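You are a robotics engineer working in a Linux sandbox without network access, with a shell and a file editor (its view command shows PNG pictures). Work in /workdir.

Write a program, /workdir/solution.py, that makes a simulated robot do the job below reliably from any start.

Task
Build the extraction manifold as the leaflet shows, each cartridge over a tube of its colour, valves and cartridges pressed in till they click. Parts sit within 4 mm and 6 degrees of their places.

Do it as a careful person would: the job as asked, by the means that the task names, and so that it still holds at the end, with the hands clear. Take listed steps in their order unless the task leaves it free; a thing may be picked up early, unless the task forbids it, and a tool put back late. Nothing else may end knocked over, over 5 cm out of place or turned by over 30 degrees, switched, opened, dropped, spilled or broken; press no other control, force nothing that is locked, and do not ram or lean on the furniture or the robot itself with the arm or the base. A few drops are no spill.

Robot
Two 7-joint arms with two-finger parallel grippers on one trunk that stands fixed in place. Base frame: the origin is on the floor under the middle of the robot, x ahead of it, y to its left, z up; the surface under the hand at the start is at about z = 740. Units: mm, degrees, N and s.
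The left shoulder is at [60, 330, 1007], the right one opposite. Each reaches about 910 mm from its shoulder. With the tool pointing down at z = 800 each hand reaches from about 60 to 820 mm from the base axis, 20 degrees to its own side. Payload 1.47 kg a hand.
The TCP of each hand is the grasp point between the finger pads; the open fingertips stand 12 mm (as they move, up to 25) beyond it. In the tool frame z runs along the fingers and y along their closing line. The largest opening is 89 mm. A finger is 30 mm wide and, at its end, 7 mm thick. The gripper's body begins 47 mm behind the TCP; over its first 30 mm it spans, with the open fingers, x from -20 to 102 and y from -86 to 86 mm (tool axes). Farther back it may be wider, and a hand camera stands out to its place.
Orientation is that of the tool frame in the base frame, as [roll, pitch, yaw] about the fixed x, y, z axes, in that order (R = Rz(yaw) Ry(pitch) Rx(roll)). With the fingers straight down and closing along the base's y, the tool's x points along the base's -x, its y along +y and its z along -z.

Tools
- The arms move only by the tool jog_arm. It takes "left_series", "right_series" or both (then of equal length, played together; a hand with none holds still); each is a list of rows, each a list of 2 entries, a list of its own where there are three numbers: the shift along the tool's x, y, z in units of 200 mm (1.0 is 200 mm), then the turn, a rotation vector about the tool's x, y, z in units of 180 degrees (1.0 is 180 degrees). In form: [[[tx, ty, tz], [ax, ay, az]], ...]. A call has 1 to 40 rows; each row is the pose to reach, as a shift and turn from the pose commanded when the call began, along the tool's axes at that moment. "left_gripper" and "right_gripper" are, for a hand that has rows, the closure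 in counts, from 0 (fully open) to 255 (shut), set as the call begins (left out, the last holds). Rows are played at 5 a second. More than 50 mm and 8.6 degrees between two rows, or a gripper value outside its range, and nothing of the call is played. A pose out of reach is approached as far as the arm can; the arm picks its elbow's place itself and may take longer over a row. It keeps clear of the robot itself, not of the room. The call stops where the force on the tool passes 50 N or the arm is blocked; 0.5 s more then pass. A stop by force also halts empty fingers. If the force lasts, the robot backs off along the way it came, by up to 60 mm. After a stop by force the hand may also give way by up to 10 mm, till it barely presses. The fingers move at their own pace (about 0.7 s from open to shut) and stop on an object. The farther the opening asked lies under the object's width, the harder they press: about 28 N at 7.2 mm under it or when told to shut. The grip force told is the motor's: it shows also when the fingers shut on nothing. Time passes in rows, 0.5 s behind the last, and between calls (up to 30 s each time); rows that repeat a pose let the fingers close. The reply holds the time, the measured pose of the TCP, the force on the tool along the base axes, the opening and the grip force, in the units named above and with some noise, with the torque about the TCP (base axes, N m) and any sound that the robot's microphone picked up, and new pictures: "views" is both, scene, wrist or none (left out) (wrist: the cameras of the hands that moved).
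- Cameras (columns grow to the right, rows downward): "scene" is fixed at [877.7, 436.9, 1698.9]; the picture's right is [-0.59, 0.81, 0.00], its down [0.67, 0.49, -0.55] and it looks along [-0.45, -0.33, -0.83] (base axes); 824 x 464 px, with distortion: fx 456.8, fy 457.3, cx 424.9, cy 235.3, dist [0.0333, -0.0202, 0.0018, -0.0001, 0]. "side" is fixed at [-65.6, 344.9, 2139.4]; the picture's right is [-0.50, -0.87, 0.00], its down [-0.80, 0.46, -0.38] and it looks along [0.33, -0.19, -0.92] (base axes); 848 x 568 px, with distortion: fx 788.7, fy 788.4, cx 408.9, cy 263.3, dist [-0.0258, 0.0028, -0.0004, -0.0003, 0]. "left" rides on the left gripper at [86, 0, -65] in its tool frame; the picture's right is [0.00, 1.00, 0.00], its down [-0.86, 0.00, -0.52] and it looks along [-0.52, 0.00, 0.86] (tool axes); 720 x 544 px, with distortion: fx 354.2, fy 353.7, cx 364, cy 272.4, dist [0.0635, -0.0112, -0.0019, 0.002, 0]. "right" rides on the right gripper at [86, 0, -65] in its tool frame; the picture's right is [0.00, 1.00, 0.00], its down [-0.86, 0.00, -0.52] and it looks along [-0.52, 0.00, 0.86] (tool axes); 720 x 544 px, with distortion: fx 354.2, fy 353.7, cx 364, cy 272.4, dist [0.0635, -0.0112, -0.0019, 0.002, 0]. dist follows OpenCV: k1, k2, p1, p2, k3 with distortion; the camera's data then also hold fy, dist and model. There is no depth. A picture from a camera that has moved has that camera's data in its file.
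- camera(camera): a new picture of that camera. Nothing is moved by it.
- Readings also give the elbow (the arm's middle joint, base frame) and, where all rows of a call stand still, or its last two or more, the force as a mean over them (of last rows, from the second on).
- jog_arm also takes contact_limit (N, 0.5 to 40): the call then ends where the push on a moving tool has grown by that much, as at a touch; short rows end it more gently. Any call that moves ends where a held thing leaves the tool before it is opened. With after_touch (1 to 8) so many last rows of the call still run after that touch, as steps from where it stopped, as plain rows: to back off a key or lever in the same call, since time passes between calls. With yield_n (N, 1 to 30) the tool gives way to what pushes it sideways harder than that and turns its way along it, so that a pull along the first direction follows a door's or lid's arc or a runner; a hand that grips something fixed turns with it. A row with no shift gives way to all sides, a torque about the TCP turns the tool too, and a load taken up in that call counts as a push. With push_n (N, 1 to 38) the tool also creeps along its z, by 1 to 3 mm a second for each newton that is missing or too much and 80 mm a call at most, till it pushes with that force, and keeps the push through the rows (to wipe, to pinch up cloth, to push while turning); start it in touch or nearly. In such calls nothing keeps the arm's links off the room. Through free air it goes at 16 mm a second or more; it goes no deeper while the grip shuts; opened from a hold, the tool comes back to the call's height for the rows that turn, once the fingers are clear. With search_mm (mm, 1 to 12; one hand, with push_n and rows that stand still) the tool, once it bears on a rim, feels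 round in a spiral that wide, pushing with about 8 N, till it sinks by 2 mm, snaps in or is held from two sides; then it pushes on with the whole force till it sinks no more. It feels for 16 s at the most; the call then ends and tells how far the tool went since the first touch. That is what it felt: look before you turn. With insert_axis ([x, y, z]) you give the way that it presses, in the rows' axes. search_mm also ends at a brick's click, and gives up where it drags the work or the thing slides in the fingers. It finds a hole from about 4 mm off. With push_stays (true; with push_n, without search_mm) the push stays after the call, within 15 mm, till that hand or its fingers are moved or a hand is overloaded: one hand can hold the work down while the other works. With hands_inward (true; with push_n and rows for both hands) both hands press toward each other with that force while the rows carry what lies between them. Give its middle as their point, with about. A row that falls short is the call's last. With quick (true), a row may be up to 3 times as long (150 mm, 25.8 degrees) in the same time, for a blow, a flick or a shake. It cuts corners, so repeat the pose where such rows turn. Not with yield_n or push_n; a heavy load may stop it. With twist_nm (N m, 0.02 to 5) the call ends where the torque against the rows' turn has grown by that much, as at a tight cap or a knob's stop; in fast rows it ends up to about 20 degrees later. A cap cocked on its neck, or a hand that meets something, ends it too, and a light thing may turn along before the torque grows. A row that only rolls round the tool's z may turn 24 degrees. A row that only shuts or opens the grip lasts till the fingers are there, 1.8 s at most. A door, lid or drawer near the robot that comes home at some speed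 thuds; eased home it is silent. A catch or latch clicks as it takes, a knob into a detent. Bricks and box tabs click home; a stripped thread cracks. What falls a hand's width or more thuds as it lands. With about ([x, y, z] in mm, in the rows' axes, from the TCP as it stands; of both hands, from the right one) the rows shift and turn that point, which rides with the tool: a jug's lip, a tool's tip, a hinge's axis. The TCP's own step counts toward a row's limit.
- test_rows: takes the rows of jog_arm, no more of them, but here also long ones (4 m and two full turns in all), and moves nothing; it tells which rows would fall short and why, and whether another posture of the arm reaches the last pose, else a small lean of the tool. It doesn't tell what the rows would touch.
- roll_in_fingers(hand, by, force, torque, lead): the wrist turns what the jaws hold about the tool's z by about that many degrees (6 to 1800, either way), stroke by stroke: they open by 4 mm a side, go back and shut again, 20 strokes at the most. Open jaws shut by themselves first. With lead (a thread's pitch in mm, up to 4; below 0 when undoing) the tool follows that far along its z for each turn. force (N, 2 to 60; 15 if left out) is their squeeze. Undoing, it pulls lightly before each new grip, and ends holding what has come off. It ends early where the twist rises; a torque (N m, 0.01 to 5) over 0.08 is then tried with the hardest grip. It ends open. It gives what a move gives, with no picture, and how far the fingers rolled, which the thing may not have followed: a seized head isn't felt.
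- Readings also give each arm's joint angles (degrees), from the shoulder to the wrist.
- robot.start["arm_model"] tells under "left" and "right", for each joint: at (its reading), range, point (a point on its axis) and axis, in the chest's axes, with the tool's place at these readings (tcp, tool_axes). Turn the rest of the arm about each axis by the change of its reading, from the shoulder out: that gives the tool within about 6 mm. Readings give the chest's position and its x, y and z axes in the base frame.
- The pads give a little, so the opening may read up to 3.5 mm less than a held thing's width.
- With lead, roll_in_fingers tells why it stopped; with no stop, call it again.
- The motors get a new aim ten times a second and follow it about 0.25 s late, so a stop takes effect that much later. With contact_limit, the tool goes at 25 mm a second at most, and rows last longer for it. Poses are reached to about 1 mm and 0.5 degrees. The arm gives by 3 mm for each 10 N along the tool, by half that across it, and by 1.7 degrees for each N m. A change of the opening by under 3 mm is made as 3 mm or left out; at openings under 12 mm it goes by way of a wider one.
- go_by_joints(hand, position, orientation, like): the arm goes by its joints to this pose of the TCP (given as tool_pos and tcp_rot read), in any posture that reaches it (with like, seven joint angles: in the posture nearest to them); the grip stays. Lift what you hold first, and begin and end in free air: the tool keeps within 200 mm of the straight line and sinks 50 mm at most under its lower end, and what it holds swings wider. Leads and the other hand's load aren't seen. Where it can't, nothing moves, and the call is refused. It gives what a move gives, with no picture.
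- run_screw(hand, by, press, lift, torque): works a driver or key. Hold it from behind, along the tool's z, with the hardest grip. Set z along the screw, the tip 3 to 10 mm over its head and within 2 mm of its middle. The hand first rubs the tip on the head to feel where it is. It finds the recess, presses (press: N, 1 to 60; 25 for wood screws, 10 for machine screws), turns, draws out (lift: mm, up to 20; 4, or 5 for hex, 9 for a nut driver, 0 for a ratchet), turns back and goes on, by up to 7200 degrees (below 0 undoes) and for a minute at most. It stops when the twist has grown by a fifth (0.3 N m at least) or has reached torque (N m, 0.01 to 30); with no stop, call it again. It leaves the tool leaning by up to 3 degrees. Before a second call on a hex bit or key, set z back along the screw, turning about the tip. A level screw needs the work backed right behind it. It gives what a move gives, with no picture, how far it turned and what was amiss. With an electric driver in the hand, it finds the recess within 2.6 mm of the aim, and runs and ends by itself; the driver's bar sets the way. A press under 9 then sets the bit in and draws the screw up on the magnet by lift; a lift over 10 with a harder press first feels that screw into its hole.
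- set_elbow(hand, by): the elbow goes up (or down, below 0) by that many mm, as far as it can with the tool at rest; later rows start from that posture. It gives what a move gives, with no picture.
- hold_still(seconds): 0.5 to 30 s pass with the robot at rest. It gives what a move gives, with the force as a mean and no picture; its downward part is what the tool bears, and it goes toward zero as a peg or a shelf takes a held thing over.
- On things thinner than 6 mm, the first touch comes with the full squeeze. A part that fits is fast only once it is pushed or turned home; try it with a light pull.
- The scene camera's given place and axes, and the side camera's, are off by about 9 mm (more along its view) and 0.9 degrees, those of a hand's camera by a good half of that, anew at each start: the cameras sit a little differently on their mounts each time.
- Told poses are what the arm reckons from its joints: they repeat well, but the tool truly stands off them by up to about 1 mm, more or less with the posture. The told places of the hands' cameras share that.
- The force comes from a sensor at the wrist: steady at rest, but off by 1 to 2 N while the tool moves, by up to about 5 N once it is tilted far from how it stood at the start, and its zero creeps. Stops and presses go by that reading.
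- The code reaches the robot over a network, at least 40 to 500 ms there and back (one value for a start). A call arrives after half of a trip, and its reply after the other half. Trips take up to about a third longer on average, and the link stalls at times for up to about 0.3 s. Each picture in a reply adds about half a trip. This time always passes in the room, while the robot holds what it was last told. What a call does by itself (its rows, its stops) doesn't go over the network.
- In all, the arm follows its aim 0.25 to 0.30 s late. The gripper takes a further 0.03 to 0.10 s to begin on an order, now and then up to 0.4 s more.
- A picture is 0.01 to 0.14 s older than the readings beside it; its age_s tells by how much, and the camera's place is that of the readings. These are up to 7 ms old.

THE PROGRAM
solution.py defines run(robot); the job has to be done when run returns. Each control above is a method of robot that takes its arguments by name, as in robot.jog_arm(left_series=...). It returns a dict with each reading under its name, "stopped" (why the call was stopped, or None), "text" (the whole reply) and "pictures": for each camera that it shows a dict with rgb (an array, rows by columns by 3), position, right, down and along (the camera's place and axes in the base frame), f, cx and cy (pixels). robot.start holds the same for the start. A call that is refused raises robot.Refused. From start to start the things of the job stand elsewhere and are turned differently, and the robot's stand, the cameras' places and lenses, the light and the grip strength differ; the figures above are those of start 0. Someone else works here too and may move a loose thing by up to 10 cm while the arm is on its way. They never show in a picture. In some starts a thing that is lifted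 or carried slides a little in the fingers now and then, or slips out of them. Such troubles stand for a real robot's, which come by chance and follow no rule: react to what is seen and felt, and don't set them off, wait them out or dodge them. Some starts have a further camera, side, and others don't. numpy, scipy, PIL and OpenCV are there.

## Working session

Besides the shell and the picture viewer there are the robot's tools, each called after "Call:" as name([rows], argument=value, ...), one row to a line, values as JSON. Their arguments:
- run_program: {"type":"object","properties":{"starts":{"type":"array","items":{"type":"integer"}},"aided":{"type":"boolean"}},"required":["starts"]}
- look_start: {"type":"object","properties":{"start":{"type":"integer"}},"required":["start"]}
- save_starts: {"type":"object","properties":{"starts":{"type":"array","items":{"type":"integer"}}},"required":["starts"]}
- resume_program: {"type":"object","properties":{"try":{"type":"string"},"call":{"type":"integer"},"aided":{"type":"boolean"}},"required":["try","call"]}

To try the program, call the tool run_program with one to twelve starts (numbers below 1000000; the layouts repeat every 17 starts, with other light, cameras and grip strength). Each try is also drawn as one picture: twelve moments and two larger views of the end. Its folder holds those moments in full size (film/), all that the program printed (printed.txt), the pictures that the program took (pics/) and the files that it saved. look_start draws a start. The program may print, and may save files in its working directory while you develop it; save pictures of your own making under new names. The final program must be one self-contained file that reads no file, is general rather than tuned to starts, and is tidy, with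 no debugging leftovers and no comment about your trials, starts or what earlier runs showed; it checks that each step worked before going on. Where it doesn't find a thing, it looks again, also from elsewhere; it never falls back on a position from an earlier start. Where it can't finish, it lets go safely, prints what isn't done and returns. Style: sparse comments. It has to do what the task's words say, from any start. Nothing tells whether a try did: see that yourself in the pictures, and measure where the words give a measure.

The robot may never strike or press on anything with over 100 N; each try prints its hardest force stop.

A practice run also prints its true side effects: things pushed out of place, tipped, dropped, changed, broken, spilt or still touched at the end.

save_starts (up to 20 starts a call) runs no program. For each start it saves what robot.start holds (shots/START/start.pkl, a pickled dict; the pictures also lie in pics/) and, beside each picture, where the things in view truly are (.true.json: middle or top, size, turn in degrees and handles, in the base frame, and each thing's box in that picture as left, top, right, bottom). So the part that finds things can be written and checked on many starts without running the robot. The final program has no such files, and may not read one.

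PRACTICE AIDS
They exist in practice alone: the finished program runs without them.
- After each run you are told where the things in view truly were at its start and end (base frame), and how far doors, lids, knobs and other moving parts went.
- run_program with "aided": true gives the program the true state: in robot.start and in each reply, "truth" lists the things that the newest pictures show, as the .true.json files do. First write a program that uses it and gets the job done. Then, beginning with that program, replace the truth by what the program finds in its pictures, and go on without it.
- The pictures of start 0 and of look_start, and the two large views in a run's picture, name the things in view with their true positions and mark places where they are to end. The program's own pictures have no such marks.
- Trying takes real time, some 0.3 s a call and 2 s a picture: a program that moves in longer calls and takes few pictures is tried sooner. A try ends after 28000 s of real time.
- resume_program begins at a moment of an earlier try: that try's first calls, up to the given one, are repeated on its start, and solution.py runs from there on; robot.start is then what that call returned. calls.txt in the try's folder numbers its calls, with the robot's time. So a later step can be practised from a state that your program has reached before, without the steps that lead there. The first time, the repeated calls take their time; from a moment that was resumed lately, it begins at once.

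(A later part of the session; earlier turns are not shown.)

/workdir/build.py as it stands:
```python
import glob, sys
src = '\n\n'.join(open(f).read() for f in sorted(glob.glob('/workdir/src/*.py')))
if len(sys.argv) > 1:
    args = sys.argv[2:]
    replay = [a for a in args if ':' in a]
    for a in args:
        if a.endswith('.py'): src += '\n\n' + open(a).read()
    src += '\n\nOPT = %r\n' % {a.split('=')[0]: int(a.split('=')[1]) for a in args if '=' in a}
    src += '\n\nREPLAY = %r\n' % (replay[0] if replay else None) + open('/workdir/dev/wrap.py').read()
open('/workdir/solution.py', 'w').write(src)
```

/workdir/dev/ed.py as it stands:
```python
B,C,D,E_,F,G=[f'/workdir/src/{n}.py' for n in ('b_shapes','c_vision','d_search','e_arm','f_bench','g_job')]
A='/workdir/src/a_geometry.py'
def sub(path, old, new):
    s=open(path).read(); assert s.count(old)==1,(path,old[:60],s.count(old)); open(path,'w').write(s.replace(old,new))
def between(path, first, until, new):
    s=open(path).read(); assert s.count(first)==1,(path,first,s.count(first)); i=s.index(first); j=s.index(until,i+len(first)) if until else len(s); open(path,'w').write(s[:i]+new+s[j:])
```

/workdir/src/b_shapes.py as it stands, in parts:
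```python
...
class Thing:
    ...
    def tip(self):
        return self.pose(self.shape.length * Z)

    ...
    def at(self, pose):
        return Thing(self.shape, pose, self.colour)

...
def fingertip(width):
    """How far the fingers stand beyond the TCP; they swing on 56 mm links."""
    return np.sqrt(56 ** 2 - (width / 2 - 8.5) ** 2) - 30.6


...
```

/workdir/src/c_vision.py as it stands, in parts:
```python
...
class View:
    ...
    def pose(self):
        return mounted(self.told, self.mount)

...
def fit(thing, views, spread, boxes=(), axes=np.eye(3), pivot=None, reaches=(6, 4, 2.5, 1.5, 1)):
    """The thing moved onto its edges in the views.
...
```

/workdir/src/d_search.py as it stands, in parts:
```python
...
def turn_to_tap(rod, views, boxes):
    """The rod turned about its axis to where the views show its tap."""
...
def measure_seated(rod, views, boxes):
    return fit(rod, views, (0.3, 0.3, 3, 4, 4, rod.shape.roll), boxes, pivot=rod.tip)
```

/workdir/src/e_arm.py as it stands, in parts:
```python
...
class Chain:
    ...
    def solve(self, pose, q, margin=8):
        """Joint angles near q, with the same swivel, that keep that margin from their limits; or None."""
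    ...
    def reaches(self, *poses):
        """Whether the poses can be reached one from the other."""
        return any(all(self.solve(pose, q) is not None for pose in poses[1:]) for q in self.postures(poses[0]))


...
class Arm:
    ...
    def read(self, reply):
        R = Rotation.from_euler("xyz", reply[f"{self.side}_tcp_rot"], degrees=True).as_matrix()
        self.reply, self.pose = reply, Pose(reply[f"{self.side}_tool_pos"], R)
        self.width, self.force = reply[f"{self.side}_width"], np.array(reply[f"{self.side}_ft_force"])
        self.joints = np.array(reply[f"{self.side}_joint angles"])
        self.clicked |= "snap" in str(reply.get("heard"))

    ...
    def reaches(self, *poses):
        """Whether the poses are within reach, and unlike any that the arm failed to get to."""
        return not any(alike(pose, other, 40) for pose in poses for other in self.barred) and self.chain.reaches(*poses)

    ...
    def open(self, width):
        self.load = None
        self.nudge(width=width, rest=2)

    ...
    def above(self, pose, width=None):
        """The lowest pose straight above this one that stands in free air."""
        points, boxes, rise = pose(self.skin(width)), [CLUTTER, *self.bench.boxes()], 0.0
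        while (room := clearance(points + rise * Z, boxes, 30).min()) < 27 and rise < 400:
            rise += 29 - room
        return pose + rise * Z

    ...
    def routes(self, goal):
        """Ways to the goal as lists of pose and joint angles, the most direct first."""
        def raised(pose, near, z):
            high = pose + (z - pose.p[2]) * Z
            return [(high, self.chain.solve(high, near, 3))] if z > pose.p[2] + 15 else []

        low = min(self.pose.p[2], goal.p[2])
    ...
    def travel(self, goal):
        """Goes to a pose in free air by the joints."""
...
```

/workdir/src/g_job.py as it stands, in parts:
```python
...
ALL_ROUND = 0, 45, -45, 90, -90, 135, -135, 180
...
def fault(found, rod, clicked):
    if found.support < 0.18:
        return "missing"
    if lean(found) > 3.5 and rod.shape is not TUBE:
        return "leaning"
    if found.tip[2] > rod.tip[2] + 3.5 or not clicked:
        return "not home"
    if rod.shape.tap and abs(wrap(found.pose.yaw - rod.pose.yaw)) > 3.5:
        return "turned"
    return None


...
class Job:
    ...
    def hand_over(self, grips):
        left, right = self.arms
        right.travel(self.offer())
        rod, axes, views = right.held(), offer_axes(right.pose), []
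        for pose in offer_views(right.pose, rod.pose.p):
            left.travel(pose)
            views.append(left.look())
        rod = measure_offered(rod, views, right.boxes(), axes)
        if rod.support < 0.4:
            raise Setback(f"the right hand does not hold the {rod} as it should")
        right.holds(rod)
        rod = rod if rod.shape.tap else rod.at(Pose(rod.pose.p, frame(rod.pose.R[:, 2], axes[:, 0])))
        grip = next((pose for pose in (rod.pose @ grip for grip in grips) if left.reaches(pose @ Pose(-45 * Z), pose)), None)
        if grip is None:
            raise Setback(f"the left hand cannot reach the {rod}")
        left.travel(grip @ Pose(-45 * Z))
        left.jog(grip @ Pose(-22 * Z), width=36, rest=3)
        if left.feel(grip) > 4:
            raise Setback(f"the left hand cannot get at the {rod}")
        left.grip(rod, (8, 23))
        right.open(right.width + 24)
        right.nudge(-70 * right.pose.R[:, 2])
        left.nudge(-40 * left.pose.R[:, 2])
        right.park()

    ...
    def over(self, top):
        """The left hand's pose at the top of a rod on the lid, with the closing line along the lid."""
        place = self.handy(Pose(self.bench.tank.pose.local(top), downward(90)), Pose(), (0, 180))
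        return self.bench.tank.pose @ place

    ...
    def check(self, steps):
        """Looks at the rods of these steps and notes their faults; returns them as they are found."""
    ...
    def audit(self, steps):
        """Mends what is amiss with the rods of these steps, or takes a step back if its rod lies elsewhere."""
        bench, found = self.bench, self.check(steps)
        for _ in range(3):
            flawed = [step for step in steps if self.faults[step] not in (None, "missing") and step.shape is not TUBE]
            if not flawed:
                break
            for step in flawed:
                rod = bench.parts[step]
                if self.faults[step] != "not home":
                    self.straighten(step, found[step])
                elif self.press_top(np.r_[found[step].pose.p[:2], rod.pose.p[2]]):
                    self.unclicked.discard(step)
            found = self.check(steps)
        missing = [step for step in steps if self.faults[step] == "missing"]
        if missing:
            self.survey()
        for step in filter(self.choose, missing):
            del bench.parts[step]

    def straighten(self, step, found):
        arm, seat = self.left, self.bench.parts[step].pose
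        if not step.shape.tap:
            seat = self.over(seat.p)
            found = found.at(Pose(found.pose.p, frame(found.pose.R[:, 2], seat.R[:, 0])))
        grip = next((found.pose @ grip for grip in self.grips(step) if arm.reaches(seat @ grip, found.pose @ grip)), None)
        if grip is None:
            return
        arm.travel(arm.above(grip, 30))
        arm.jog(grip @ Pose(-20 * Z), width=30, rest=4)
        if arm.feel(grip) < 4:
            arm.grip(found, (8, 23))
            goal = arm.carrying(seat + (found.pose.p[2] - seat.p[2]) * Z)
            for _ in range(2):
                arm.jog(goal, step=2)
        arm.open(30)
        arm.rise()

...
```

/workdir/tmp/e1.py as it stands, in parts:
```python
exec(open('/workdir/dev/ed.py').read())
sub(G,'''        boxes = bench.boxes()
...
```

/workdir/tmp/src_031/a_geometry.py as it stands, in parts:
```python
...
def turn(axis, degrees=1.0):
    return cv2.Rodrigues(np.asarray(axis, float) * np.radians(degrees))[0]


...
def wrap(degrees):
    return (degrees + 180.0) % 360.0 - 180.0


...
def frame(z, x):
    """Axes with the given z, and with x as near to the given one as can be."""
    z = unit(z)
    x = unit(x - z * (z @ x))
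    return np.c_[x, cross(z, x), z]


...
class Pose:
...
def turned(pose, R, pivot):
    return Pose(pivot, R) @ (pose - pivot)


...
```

```bash
cd /workdir && grep -n -A4 "def grips" src/g_job.py; grep -n "# state" runs/033_start49/log.txt; cat > tmp/e2.py <<'E'
exec(open('/workdir/dev/ed.py').read())
sub(D,'''    return fit(rod, views, (0.3, 0.3, 3, 4, 4, rod.shape.roll), boxes, pivot=rod.tip)''',
'''    return fit(turn_to_tap(rod, views, boxes), views, (0.3, 0.3, 3, 4, 4, rod.shape.roll), boxes, pivot=rod.tip)''')
sub(E_,'''        def raised(pose, near, z):
            high = pose + (z - pose.p[2]) * Z
            return [(high, self.chain.solve(high, near, 3))] if z > pose.p[2] + 15 else []
''','''        def raised(pose, near, z):
            high = pose + (z - pose.p[2]) * Z
            return [(high, self.chain.solve(high, near, -3))] if z > pose.p[2] + 15 else []
''')
between(G,'''    def straighten(self, step, found):''','''        if grip is None:
            return
        arm.travel(arm.above(grip, 30))''','''    def straighten(self, step, found):
        arm, seat, grips = self.left, self.bench.parts[step].pose, self.grips(step)
        if not step.shape.tap:
            seat = self.over(seat.p)
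            found = found.at(Pose(found.pose.p, frame(found.pose.R[:, 2], seat.R[:, 0])))
        roll = wrap(seat.yaw - found.pose.yaw)
        if abs(roll) > 25:
            # Fingers that swing far have to stay above the lid's knob.
            grips = [Pose((4 - fingertip(12)) * Z, turn(Z, yaw)) for yaw in ALL_ROUND]
        way = [turned(found.pose, turn(Z, angle), found.pose.p) for angle in np.linspace(0, roll, 10)]
        grip = next((found.pose @ grip for grip in grips if arm.reaches(*(pose @ grip for pose in way))), None)
''')
sub(G,'found.tip[2] > rod.tip[2] + 3.5 or','found.tip[2] > rod.tip[2] + 2.7 or')
E
python3 tmp/e2.py; grep -h "measure_seated" runs/03[01]*/log.txt | awk '{for(i=1;i<=NF;i++) if($i=="dz") print ($3=="valve"?"valve":$4), $(i+1)}' | sort | awk '{k=$1; n[k]++; if(!(k in mx)||$2>mx[k])mx[k]=$2; if(!(k in mn)||$2<mn[k])mn[k]=$2; if($2>2.7)o[k]++; if($2>2)p[k]++} END{for(k in n) print k,n[k],mn[k],mx[k],o[k],p[k]}'
```

```text
309:    def grips(self, step):
310-        """The left hand's poses, in the frame of the step's rod, from which it can put that rod in."""
311-        seat, middle = self.bench.tank.pose @ step.place(), (step.shape.depth - fingertip(14)) * Z
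312-        if not step.shape.tap:
313-            return [Pose(middle)]
1:  # state 831
183:  # state 986
280:  # state 1060
369:  # state 1129
cartridge 90 -0.7 4.4 2 2
tube 114 -3.4 1.2  
valve 180 -1.5 5.2 10 10
```

```bash
cd /workdir && grep -c REFUSED runs/033_start49/log.txt; python3 build.py dev 033_start49::986 stop=3 upto=14 audit=1; sed -n 981,985p runs/033_start49/calls.txt; grep -E "^(98[4-8]) " runs/033_start49/log.txt | cut -c1-100
```

```text
1
981 2487.2 s jog_arm
982 2489.0 s jog_arm
983 2490.0 s jog_arm
984 2496.0 s go_by_joints
985 2498.2 s jog_arm
984 plug_in>press>bear l [504.9 174.9 908.8] F [-1.2 -0.2  6.9] w 11.2   stops so far: 1, the hardes
985 plug_in>let_go>open l [504.8 175.  908.9] F [ 0.5 -1.7  2.2] w 18.4   stops so far: 1, the harde
986 plug_in>let_go>rise l [505.  174.1 945.8] F [ 0.6 -1.6  2. ] w 18.4   stops so far: 1, the harde
987 audit>check>views_of>travel l [514.9 208.5 953.4] F [ 0.7 -1.4  1.8] w 18.4   stops so far: 1, t
988 audit>check>views_of>look l [514.9 208.6 953.4] F [ 0.6 -1.5  1.9] w 88.3 PIC  stops so far: 1, 
```

Call:
resume_program(try="033_start49", call=983, aided=true)

```text
start 49: the program ran to its end; ended at 2818 s after 134 calls; force stops 0; side effects: vac valve4 is still touched; picture: runs/034_start49/film.png
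truly, at the start (base frame, mm): manifold tank middle [524.0, 216.0, 796.0], turned -101.0 degrees; collection rack middle [568.0, 465.0, 788.0], turned 109.0 degrees; manifold lid middle [385.0, 479.0, 770.0], turned -86.0 degrees; red collection tube middle [605.0, -60.0, 787.0], turned 90.0 degrees; yellow collection tube middle [605.0, 60.0, 787.0], turned 90.0 degrees; blue collection tube middle [605.0, -140.0, 787.0], turned 90.0 degrees; red collection tube middle [605.0, 20.0, 787.0], turned 90.0 degrees; yellow collection tube middle [605.0, -100.0, 787.0], turned 90.0 degrees; blue collection tube middle [605.0, -20.0, 787.0], turned 90.0 degrees; slip valve middle [396.0, 248.0, 748.0], turned -66.0 degrees; slip valve middle [674.0, 262.0, 745.0], turned -109.0 degrees; slip valve middle [434.0, -44.0, 748.0], turned 146.0 degrees; slip valve middle [365.0, 187.0, 745.0], turned -25.0 degrees; slip valve middle [300.0, -76.0, 745.0], turned -15.0 degrees; slip valve middle [307.0, -182.0, 748.0], turned 104.0 degrees; red sorbent cartridge middle [365.0, 133.0, 749.0], turned 52.0 degrees
truly, at the end (base frame, mm): manifold tank middle [524.0, 216.0, 796.0], turned -101.0 degrees; collection rack middle [539.0, 213.0, 799.0], turned 78.0 degrees; manifold lid middle [539.0, 214.0, 858.0], turned -102.0 degrees; red collection tube middle [526.0, 263.0, 797.0], turned 114.0 degrees; slip valve middle [687.0, -299.0, 745.0], turned 161.0 degrees; slip valve middle [568.0, 255.0, 875.0], turned -102.0 degrees; slip valve middle [512.0, 220.0, 876.0], turned -101.0 degrees; slip valve middle [521.0, 264.0, 875.0], turned -102.0 degrees; slip valve middle [562.0, 213.0, 875.0], turned -178.0 degrees; slip valve middle [550.0, 165.0, 874.0], turned -120.0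 degrees; red sorbent cartridge middle [365.0, 133.0, 749.0], turned 52.0 degrees; yellow sorbent cartridge middle [546.0, -201.0, 749.0], turned 18.0 degrees; blue sorbent cartridge middle [455.0, -139.0, 749.0], turned -89.0 degrees; red sorbent cartridge middle [682.0, 30.0, 749.0], turned 89.0 degrees; yellow sorbent cartridge middle [793.0, -96.0, 749.0], turned -34.0 degrees; blue sorbent cartridge middle [425.0, -226.0, 749.0], turned 5.0 degrees
Setback: the left hand did not get hold of the valve
Setback: the left hand did not get hold of the valve
Setback: the left hand did not get hold of the valve
", line 1932, in persist
    print("Setback:", setback)
    ~~~~~^^^^^^^^^^^^^^^^^^^^^
  File "solution.py", line 2042, in print
    if SETBACKS[0] >= OPT.get('stop', 99): raise RuntimeError('dev stop')
                                           ^^^^^^^^^^^^^^^^^^^^^^^^^^^^^^
RuntimeError: dev stop

calls 1120 real 285 cpu 42
```

```bash
cd /workdir && grep -vE "survey>|>look|views_of" runs/034_start49/log.txt | sed -E 's/ +stops so far.*//' | cut -c1-200 | head -90
```

```text
  # state 986
  # find_again lid [537.9 213.8 857.9] yaw -101.3 TRUE err [-0.1 -0.2 -0.1] yaw -101.0 tilt 0 sup 0.97/348 moved [ 0.4 -0.  -0.3]
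  # measure_seated valve dz 0.6 lean 0.5 roll -8.8 yaw -110.1  err [0.1 0.4 0.9] yaw -110.0 tilt 0 sup 0.40/328
  # measure_seated valve dz 3.0 lean 0.5 roll -76.5 yaw -177.8  err [-0.5  0.6  1.4] yaw -177.0 tilt 1 sup 0.62/306
  # measure_seated valve dz 4.0 lean 0.8 roll -18.9 yaw -120.2  err [ 0.2 -0.2  1.3] yaw -120.0 tilt 1 sup 0.59/308
  # measure_seated valve dz 0.4 lean 0.8 roll -0.4 yaw -101.7  err [-0.2  0.3  0.7] yaw -102.0 tilt 1 sup 0.41/357
  # measure_seated valve dz 1.8 lean 6.7 roll -10.5 yaw -111.8  err [-0.7 -0.   1.7] yaw -112.0 tilt 7 sup 0.66/360
  # measure_seated valve dz -0.0 lean 1.9 roll 180.0 yaw 78.7 valve [509.4 172.8 875.1] ax [-0.03, -0.01, -1.0] x [0.98, -0.2, -0.03] sup 0.02/327
996 audit>straighten>travel l [570.  254.3 945. ] F [ 0.4 -1.5  2.6] w 88.8
997 audit>straighten>jog l [570.1 254.5 929.3] F [ 0.3 -1.5  2.2] w 29.5
998 audit>straighten>feel>jog l [570.3 254.4 909. ] F [ 0.9 -1.5  2. ] w 29.5
999 audit>straighten>grip l [570.2 254.4 908.9] F [ 0.7 -1.5  2.1] w 12.0
1000 audit>straighten>jog l [570.3 254.3 908.9] F [ 0.6 -1.6  2.1] w 12.0
1001 audit>straighten>jog l [570.7 254.1 908.9] F [ 2.2 -2.   2. ] w 12.0
1002 audit>straighten>open l [570.7 254.2 908.9] F [ 0.8 -1.3  2. ] w 30.0
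1003 audit>straighten>rise l [570.  254.3 944.7] F [ 0.5 -1.5  2.2] w 30.0
1004 audit>press_top>travel l [561.6 208.9 946.8] F [ 0.6 -1.7  2.1] w 30.0
1005 audit>press_top l [561.6 209.  946.9] F [ 0.5 -1.6  2.2] w 0.0
1006 audit>press_top>press>jog l [562.2 209.  930. ] F [ 0.5 -1.2  2.3] w 0.0
1007 press_top>press>feel>jog l [562.  208.9 919.2] F [ 0.3 -1.5  2.6] w 0.0  touch
1008 audit>press_top>press>bear l [560.7 209.1 919.2] F [ 1.4 -1.8  5. ] w 0.0
1009 audit>press_top>press>bear l [560.9 209.2 919.1] F [ 0.7 -1.4  8.8] w 0.0
1010 audit>press_top>press>bear l [560.8 209.2 919.1] F [ 1.3 -1.7 11.5] w 0.0
1011 audit>press_top>press>bear l [561.5 209.1 918.8] F [ 0.7 -1.4 14.2] w 0.0
1012 audit>press_top>press>bear l [560.4 209.3 917.2] F [ 1.6 -1.8 15.5] w 0.0   heard: snap
1013 audit>press_top>press>bear l [562.4 208.4 917. ] F [-0.8 -1.5 11.8] w 0.0
1014 audit>press_top>press>bear l [562.8 208.9 917. ] F [-0.4 -1.7  7.9] w 0.0
  # press height -0.6 in True click True goal [561.8 209.  917.6]
1015 audit>press_top>rise l [561.6 209.3 943.1] F [ 0.4 -1.8  2.3] w 0.0
1016 audit>press_top>travel l [552.7 164.1 946.4] F [ 0.4 -1.4  1.8] w 0.0
1017 audit>press_top l [552.7 164.1 946.5] F [ 0.5 -1.4  2.4] w 0.0
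1018 audit>press_top>press>jog l [551.5 164.3 930.2] F [ 0.2 -1.5  1.9] w 0.0
1019 press_top>press>feel>jog l [552.3 164.  920.2] F [ 0.3 -1.4  2.6] w 0.0  touch
1020 audit>press_top>press>bear l [551.  164.2 920.3] F [ 0.5 -1.4  6.5] w 0.0
1021 audit>press_top>press>bear l [551.2 164.1 920.2] F [ 0.6 -1.3  9. ] w 0.0
1022 audit>press_top>press>bear l [550.7 164.5 920.2] F [ 1.3 -2.1 11.4] w 0.0
1023 audit>press_top>press>bear l [552.  164.5 920. ] F [ 0.1 -1.7 15.1] w 0.0
1024 audit>press_top>press>bear l [551.5 164.3 919.9] F [ 1.4 -1.2 17.7] w 0.0
1025 audit>press_top>press>bear l [551.  164.3 920.2] F [ 1.5 -1.6 20.3] w 0.0
1026 audit>press_top>press>bear l [551.4 164.6 920.1] F [ 0.7 -2.  24.6] w 0.0
1027 audit>press_top>press>bear l [551.3 164.5 920. ] F [ 0.9 -1.8 27.3] w 0.0
1028 audit>press_top>press>bear l [551.4 164.3 916.3] F [ 2.7 -2.4 25. ] w 0.0   heard: snap
1029 audit>press_top>press>bear l [552.3 163.8 916.2] F [ 1.6 -1.7 18.5] w 0.0
1030 audit>press_top>press>bear l [553.5 163.8 916. ] F [-1.9 -1.1 14.4] w 0.0
1031 audit>press_top>press>bear l [553.  163.7 916.3] F [-0.3 -1.5  8.7] w 0.0
1032 audit>press_top>press>bear l [552.8 164.  916.4] F [-0.5 -1.8  6.9] w 0.0
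  # press height -1.2 in True click True goal [552.  164.1 917.6]
1033 audit>press_top>rise l [551.7 164.5 942.9] F [-0.1 -1.3  1.5] w 0.0
1034 audit>straighten>travel l [505.6 219.8 944.8] F [ 0.5 -1.1  1.9] w 0.0
1035 audit>straighten>jog l [504.2 220.5 929.4] F [ 0.6 -1.3  1.9] w 30.0
1036 audit>straighten>feel>jog l [505.7 220.5 908.7] F [ 0.5 -1.2  1.7] w 30.0
1037 audit>straighten>grip l [505.7 220.6 908.8] F [ 0.6 -1.1  2.1] w 12.0
1038 audit>straighten>jog l [510.8 218.7 909.4] F [ 0.1 -1.3  2.7] w 12.0
1039 audit>straighten>jog l [511.4 219.4 909.5] F [-0.6 -1.9  2.4] w 12.0
1040 audit>straighten>open l [510.9 220.  909.8] F [ 0.4 -1.3  1.8] w 30.0
1041 audit>straighten>rise l [511.2 219.4 945.8] F [ 0.5 -1.5  1.5] w 30.0
  # find_again lid [538.6 213.9 858. ] yaw -101.3 TRUE err [-0.4 -0.1  0. ] yaw -101.0 tilt 0 sup 0.97/348 moved [0.7 0.2 0.2]
  # measure_seated valve dz 0.6 lean 0.1 roll 0.4 yaw -100.9  err [-0.3 -0.1  1.2] yaw -102.0 tilt 0 sup 0.41/311
  # measure_seated valve dz 1.3 lean 0.6 roll -76.0 yaw -177.3  err [-0.1  0.8  1.8] yaw -178.0 tilt 0 sup 0.48/307
  # measure_seated valve dz 0.3 lean 0.3 roll -19.4 yaw -120.7  err [ 0.1 -0.1  1.8] yaw -120.0 tilt 0 sup 0.41/307
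  # measure_seated valve dz 0.5 lean 0.5 roll -0.0 yaw -101.3  err [-0.5  0.4  1. ] yaw -102.0 tilt 0 sup 0.42/356
  # measure_seated valve dz 1.8 lean 3.5 roll 0.6 yaw -100.7  err [-0.6  0.1  1.4] yaw -101.0 tilt 4 sup 0.72/357
  # measure_seated valve dz 0.5 lean 0.5 roll -125.0 yaw 133.7 valve [508.7 175.9 876. ] ax [-0.01, 0.01, -1.0] x [0.72, 0.69, -0.0] sup 0.01/338
1050 audit>straighten>travel l [561.7 209.  946.1] F [ 0.5 -1.4  1.7] w 88.8
1051 audit>straighten>jog l [561.3 209.4 935.6] F [ 0.6 -1.1  1.8] w 29.5
1052 audit>straighten>feel>jog l [561.3 209.1 916.2] F [ 0.4 -1.4  2. ] w 29.5
1053 audit>straighten>grip l [561.5 208.9 917. ] F [ 0.4 -1.6  4.2] w 0.0
>>> Setback: the left hand did not get hold of the valve
1054 recover>open l [561.3 208.9 916. ] F [ 0.5 -1.4  2.2] w 30.0
1055 recover>open r [ 329.7 -540.1 1090.1] F [-0.9  0.1  0.7] w 42.0
1056 recover>rise l [561.4 209.7 945.7] F [ 0.4 -1.2  1.7] w 30.0
  # find_again lid [538.5 213.9 857.8] yaw -101.4 TRUE err [-0.5 -0.1 -0.2] yaw -101.0 tilt 0 sup 0.86/422 moved [-0.1 -0.1 -0.2]
  # survey valve stand[385, -39]0.91 stand[604, -39]0.94 stand[495, -39]0.82 leaflet[767, 177]0.84 blue cartridge[388, -228]0.94 valve[691, -280]0.91 blue cartridge[454, -100]0.91 red cartridge[341, 1
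  # find_again lid [538.6 213.9 858. ] yaw -101.3 TRUE err [-0.4 -0.1  0. ] yaw -101.0 tilt 0 sup 0.97/348 moved [0.1 0.1 0.2]
  # measure_seated valve dz 0.5 lean 0.2 roll 0.1 yaw -101.2  err [-0.3 -0.1  1.1] yaw -102.0 tilt 0 sup 0.42/317
  # measure_seated valve dz 1.0 lean 0.2 roll -76.4 yaw -177.6  err [-0.1  0.7  1.5] yaw -178.0 tilt 0 sup 0.43/308
  # measure_seated valve dz 0.3 lean 0.6 roll -19.5 yaw -120.8  err [ 0.  -0.1  1.7] yaw -120.0 tilt 0 sup 0.40/309
  # measure_seated valve dz 0.4 lean 0.5 roll 0.2 yaw -101.1  err [-0.4  0.4  1. ] yaw -102.0 tilt 0 sup 0.41/356
  # measure_seated valve dz 1.8 lean 3.3 roll 0.9 yaw -100.4  err [0.4 0.1 1.4] yaw -101.0 tilt 4 sup 0.71/357
  # measure_seated valve dz 0.7 lean 0.7 roll -179.9 yaw 78.8 valve [509.6 172.7 876.1] ax [-0.01, 0.01, -1.0] x [0.98, -0.19, -0.01] sup 0.01/327
1083 audit>straighten>travel l [562.4 208.9 946.1] F [ 0.4 -1.3  1.8] w 88.3
1084 audit>straighten>jog l [560.7 209.9 935.3] F [ 0.3 -1.6  2.2] w 30.4
1085 audit>straighten>feel>jog l [562.2 209.3 914.9] F [ 0.3 -1.5  1.9] w 30.4
1086 audit>straighten>grip l [562.6 208.6 917.4] F [ 0.1 -1.2  3. ] w 0.0
1087 audit>straighten>grip l [562.7 208.6 917.4] F [ 0.3 -1.3  2.4] w 0.0
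>>> Setback: the left hand did not get hold of the valve
1088 recover>open l [562.7 208.5 917.4] F [ 0.4 -1.5  2.1] w 30.0
1089 recover>open r [ 329.8 -540.2 1089.9] F [-0.8 -0.5  0.7] w 88.8
1090 recover>rise l [563.  208.5 945.9] F [ 0.1 -1.4  1.9] w 30.0
  # find_again lid [538.4 213.8 858.5] yaw -101.4 TRUE err [-0.6 -0.2  0.5] yaw -102.0 tilt 0 sup 0.88/405 moved [-0.2 -0.1  0.5]
```

```bash
cd /workdir && cat > tmp/e3.py <<'E'
exec(open('/workdir/dev/ed.py').read())
between(G,'''    def straighten(self, step, found):''','''        if grip is None:
            return
        arm.travel(arm.above(grip, 30))''','''    def straighten(self, step, found):
        """Sets a rod upright, and turns a valve toward its place as far as the lid's knob lets the fingers swing."""
        arm, seat, roll = self.left, self.bench.parts[step].pose, 0
        if step.shape.tap:
            roll = np.clip(wrap(found.pose.yaw - seat.yaw), -50, 50)
        else:
            seat = self.over(seat.p)
        swing = np.clip(roll, -25, 25)
        found = found.at(Pose(found.pose.p, frame(found.pose.R[:, 2], turn(Z, swing) @ seat.R[:, 0])))
        seat = Pose(seat.p, turn(Z, swing - roll) @ seat.R)
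        grip = next((found.pose @ grip for grip in self.grips(step) if arm.reaches(seat @ grip, found.pose @ grip)), None)
''')
sub(G,'''        bench, found = self.bench, self.check(steps)
        for _ in range(3):''','''        bench, found = self.bench, self.check(steps)
        for _ in range(6):''')
E
python3 tmp/e3.py;  python3 build.py dev 033_start49::986 stop=3 upto=14 audit=1
```

```text
(no output)
```

Call:
resume_program(try="033_start49", call=983, aided=true)

```text
start 49: the program ran to its end; ended at 3368 s after 410 calls; force stops 0; side effects: none; picture: runs/035_start49/film.png
truly, at the start (base frame, mm): manifold tank middle [524.0, 216.0, 796.0], turned -101.0 degrees; collection rack middle [568.0, 465.0, 788.0], turned 109.0 degrees; manifold lid middle [385.0, 479.0, 770.0], turned -86.0 degrees; red collection tube middle [605.0, -60.0, 787.0], turned 90.0 degrees; yellow collection tube middle [605.0, 60.0, 787.0], turned 90.0 degrees; blue collection tube middle [605.0, -140.0, 787.0], turned 90.0 degrees; red collection tube middle [605.0, 20.0, 787.0], turned 90.0 degrees; yellow collection tube middle [605.0, -100.0, 787.0], turned 90.0 degrees; blue collection tube middle [605.0, -20.0, 787.0], turned 90.0 degrees; slip valve middle [396.0, 248.0, 748.0], turned -66.0 degrees; slip valve middle [674.0, 262.0, 745.0], turned -109.0 degrees; slip valve middle [434.0, -44.0, 748.0], turned 146.0 degrees; slip valve middle [365.0, 187.0, 745.0], turned -25.0 degrees; slip valve middle [300.0, -76.0, 745.0], turned -15.0 degrees; slip valve middle [307.0, -182.0, 748.0], turned 104.0 degrees; red sorbent cartridge middle [365.0, 133.0, 749.0], turned 52.0 degrees
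truly, at the end (base frame, mm): manifold tank middle [519.0, 217.0, 796.0], turned -106.0 degrees; collection rack middle [533.0, 213.0, 799.0], turned 74.0 degrees; manifold lid middle [534.0, 213.0, 858.0], turned -106.0 degrees; red collection tube middle [524.0, 264.0, 797.0], turned 110.0 degrees; slip valve middle [496.0, 179.0, 875.0], turned -152.0 degrees; slip valve middle [566.0, 251.0, 875.0], turned -100.0 degrees; slip valve middle [509.0, 220.0, 876.0], turned -121.0 degrees; slip valve middle [520.0, 264.0, 875.0], turned -99.0 degrees; slip valve middle [554.0, 207.0, 876.0], turned -108.0 degrees; slip valve middle [544.0, 167.0, 876.0], turned -175.0 degrees; red sorbent cartridge middle [365.0, 133.0, 749.0], turned 52.0 degrees; yellow sorbent cartridge middle [546.0, -201.0, 749.0], turned 18.0 degrees; blue sorbent cartridge middle [455.0, -139.0, 749.0], turned -89.0 degrees; red sorbent cartridge middle [682.0, 30.0, 749.0], turned 89.0 degrees; yellow sorbent cartridge middle [793.0, -96.0, 749.0], turned -34.0 degrees; blue sorbent cartridge middle [425.0, -226.0, 749.0], turned 5.0 degrees
Setback: the valve slipped out of the left hand
^^^^^^^^^
  File "solution.py", line 2072, in _new_persist
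    if isinstance(arg, Step) and len(job.bench.parts) >= OPT.get('upto', 99): raise RuntimeError('dev upto')
                                                                              ^^^^^^^^^^^^^^^^^^^^^^^^^^^^^^
RuntimeError: dev upto

calls 1396 real 825 cpu 70
```

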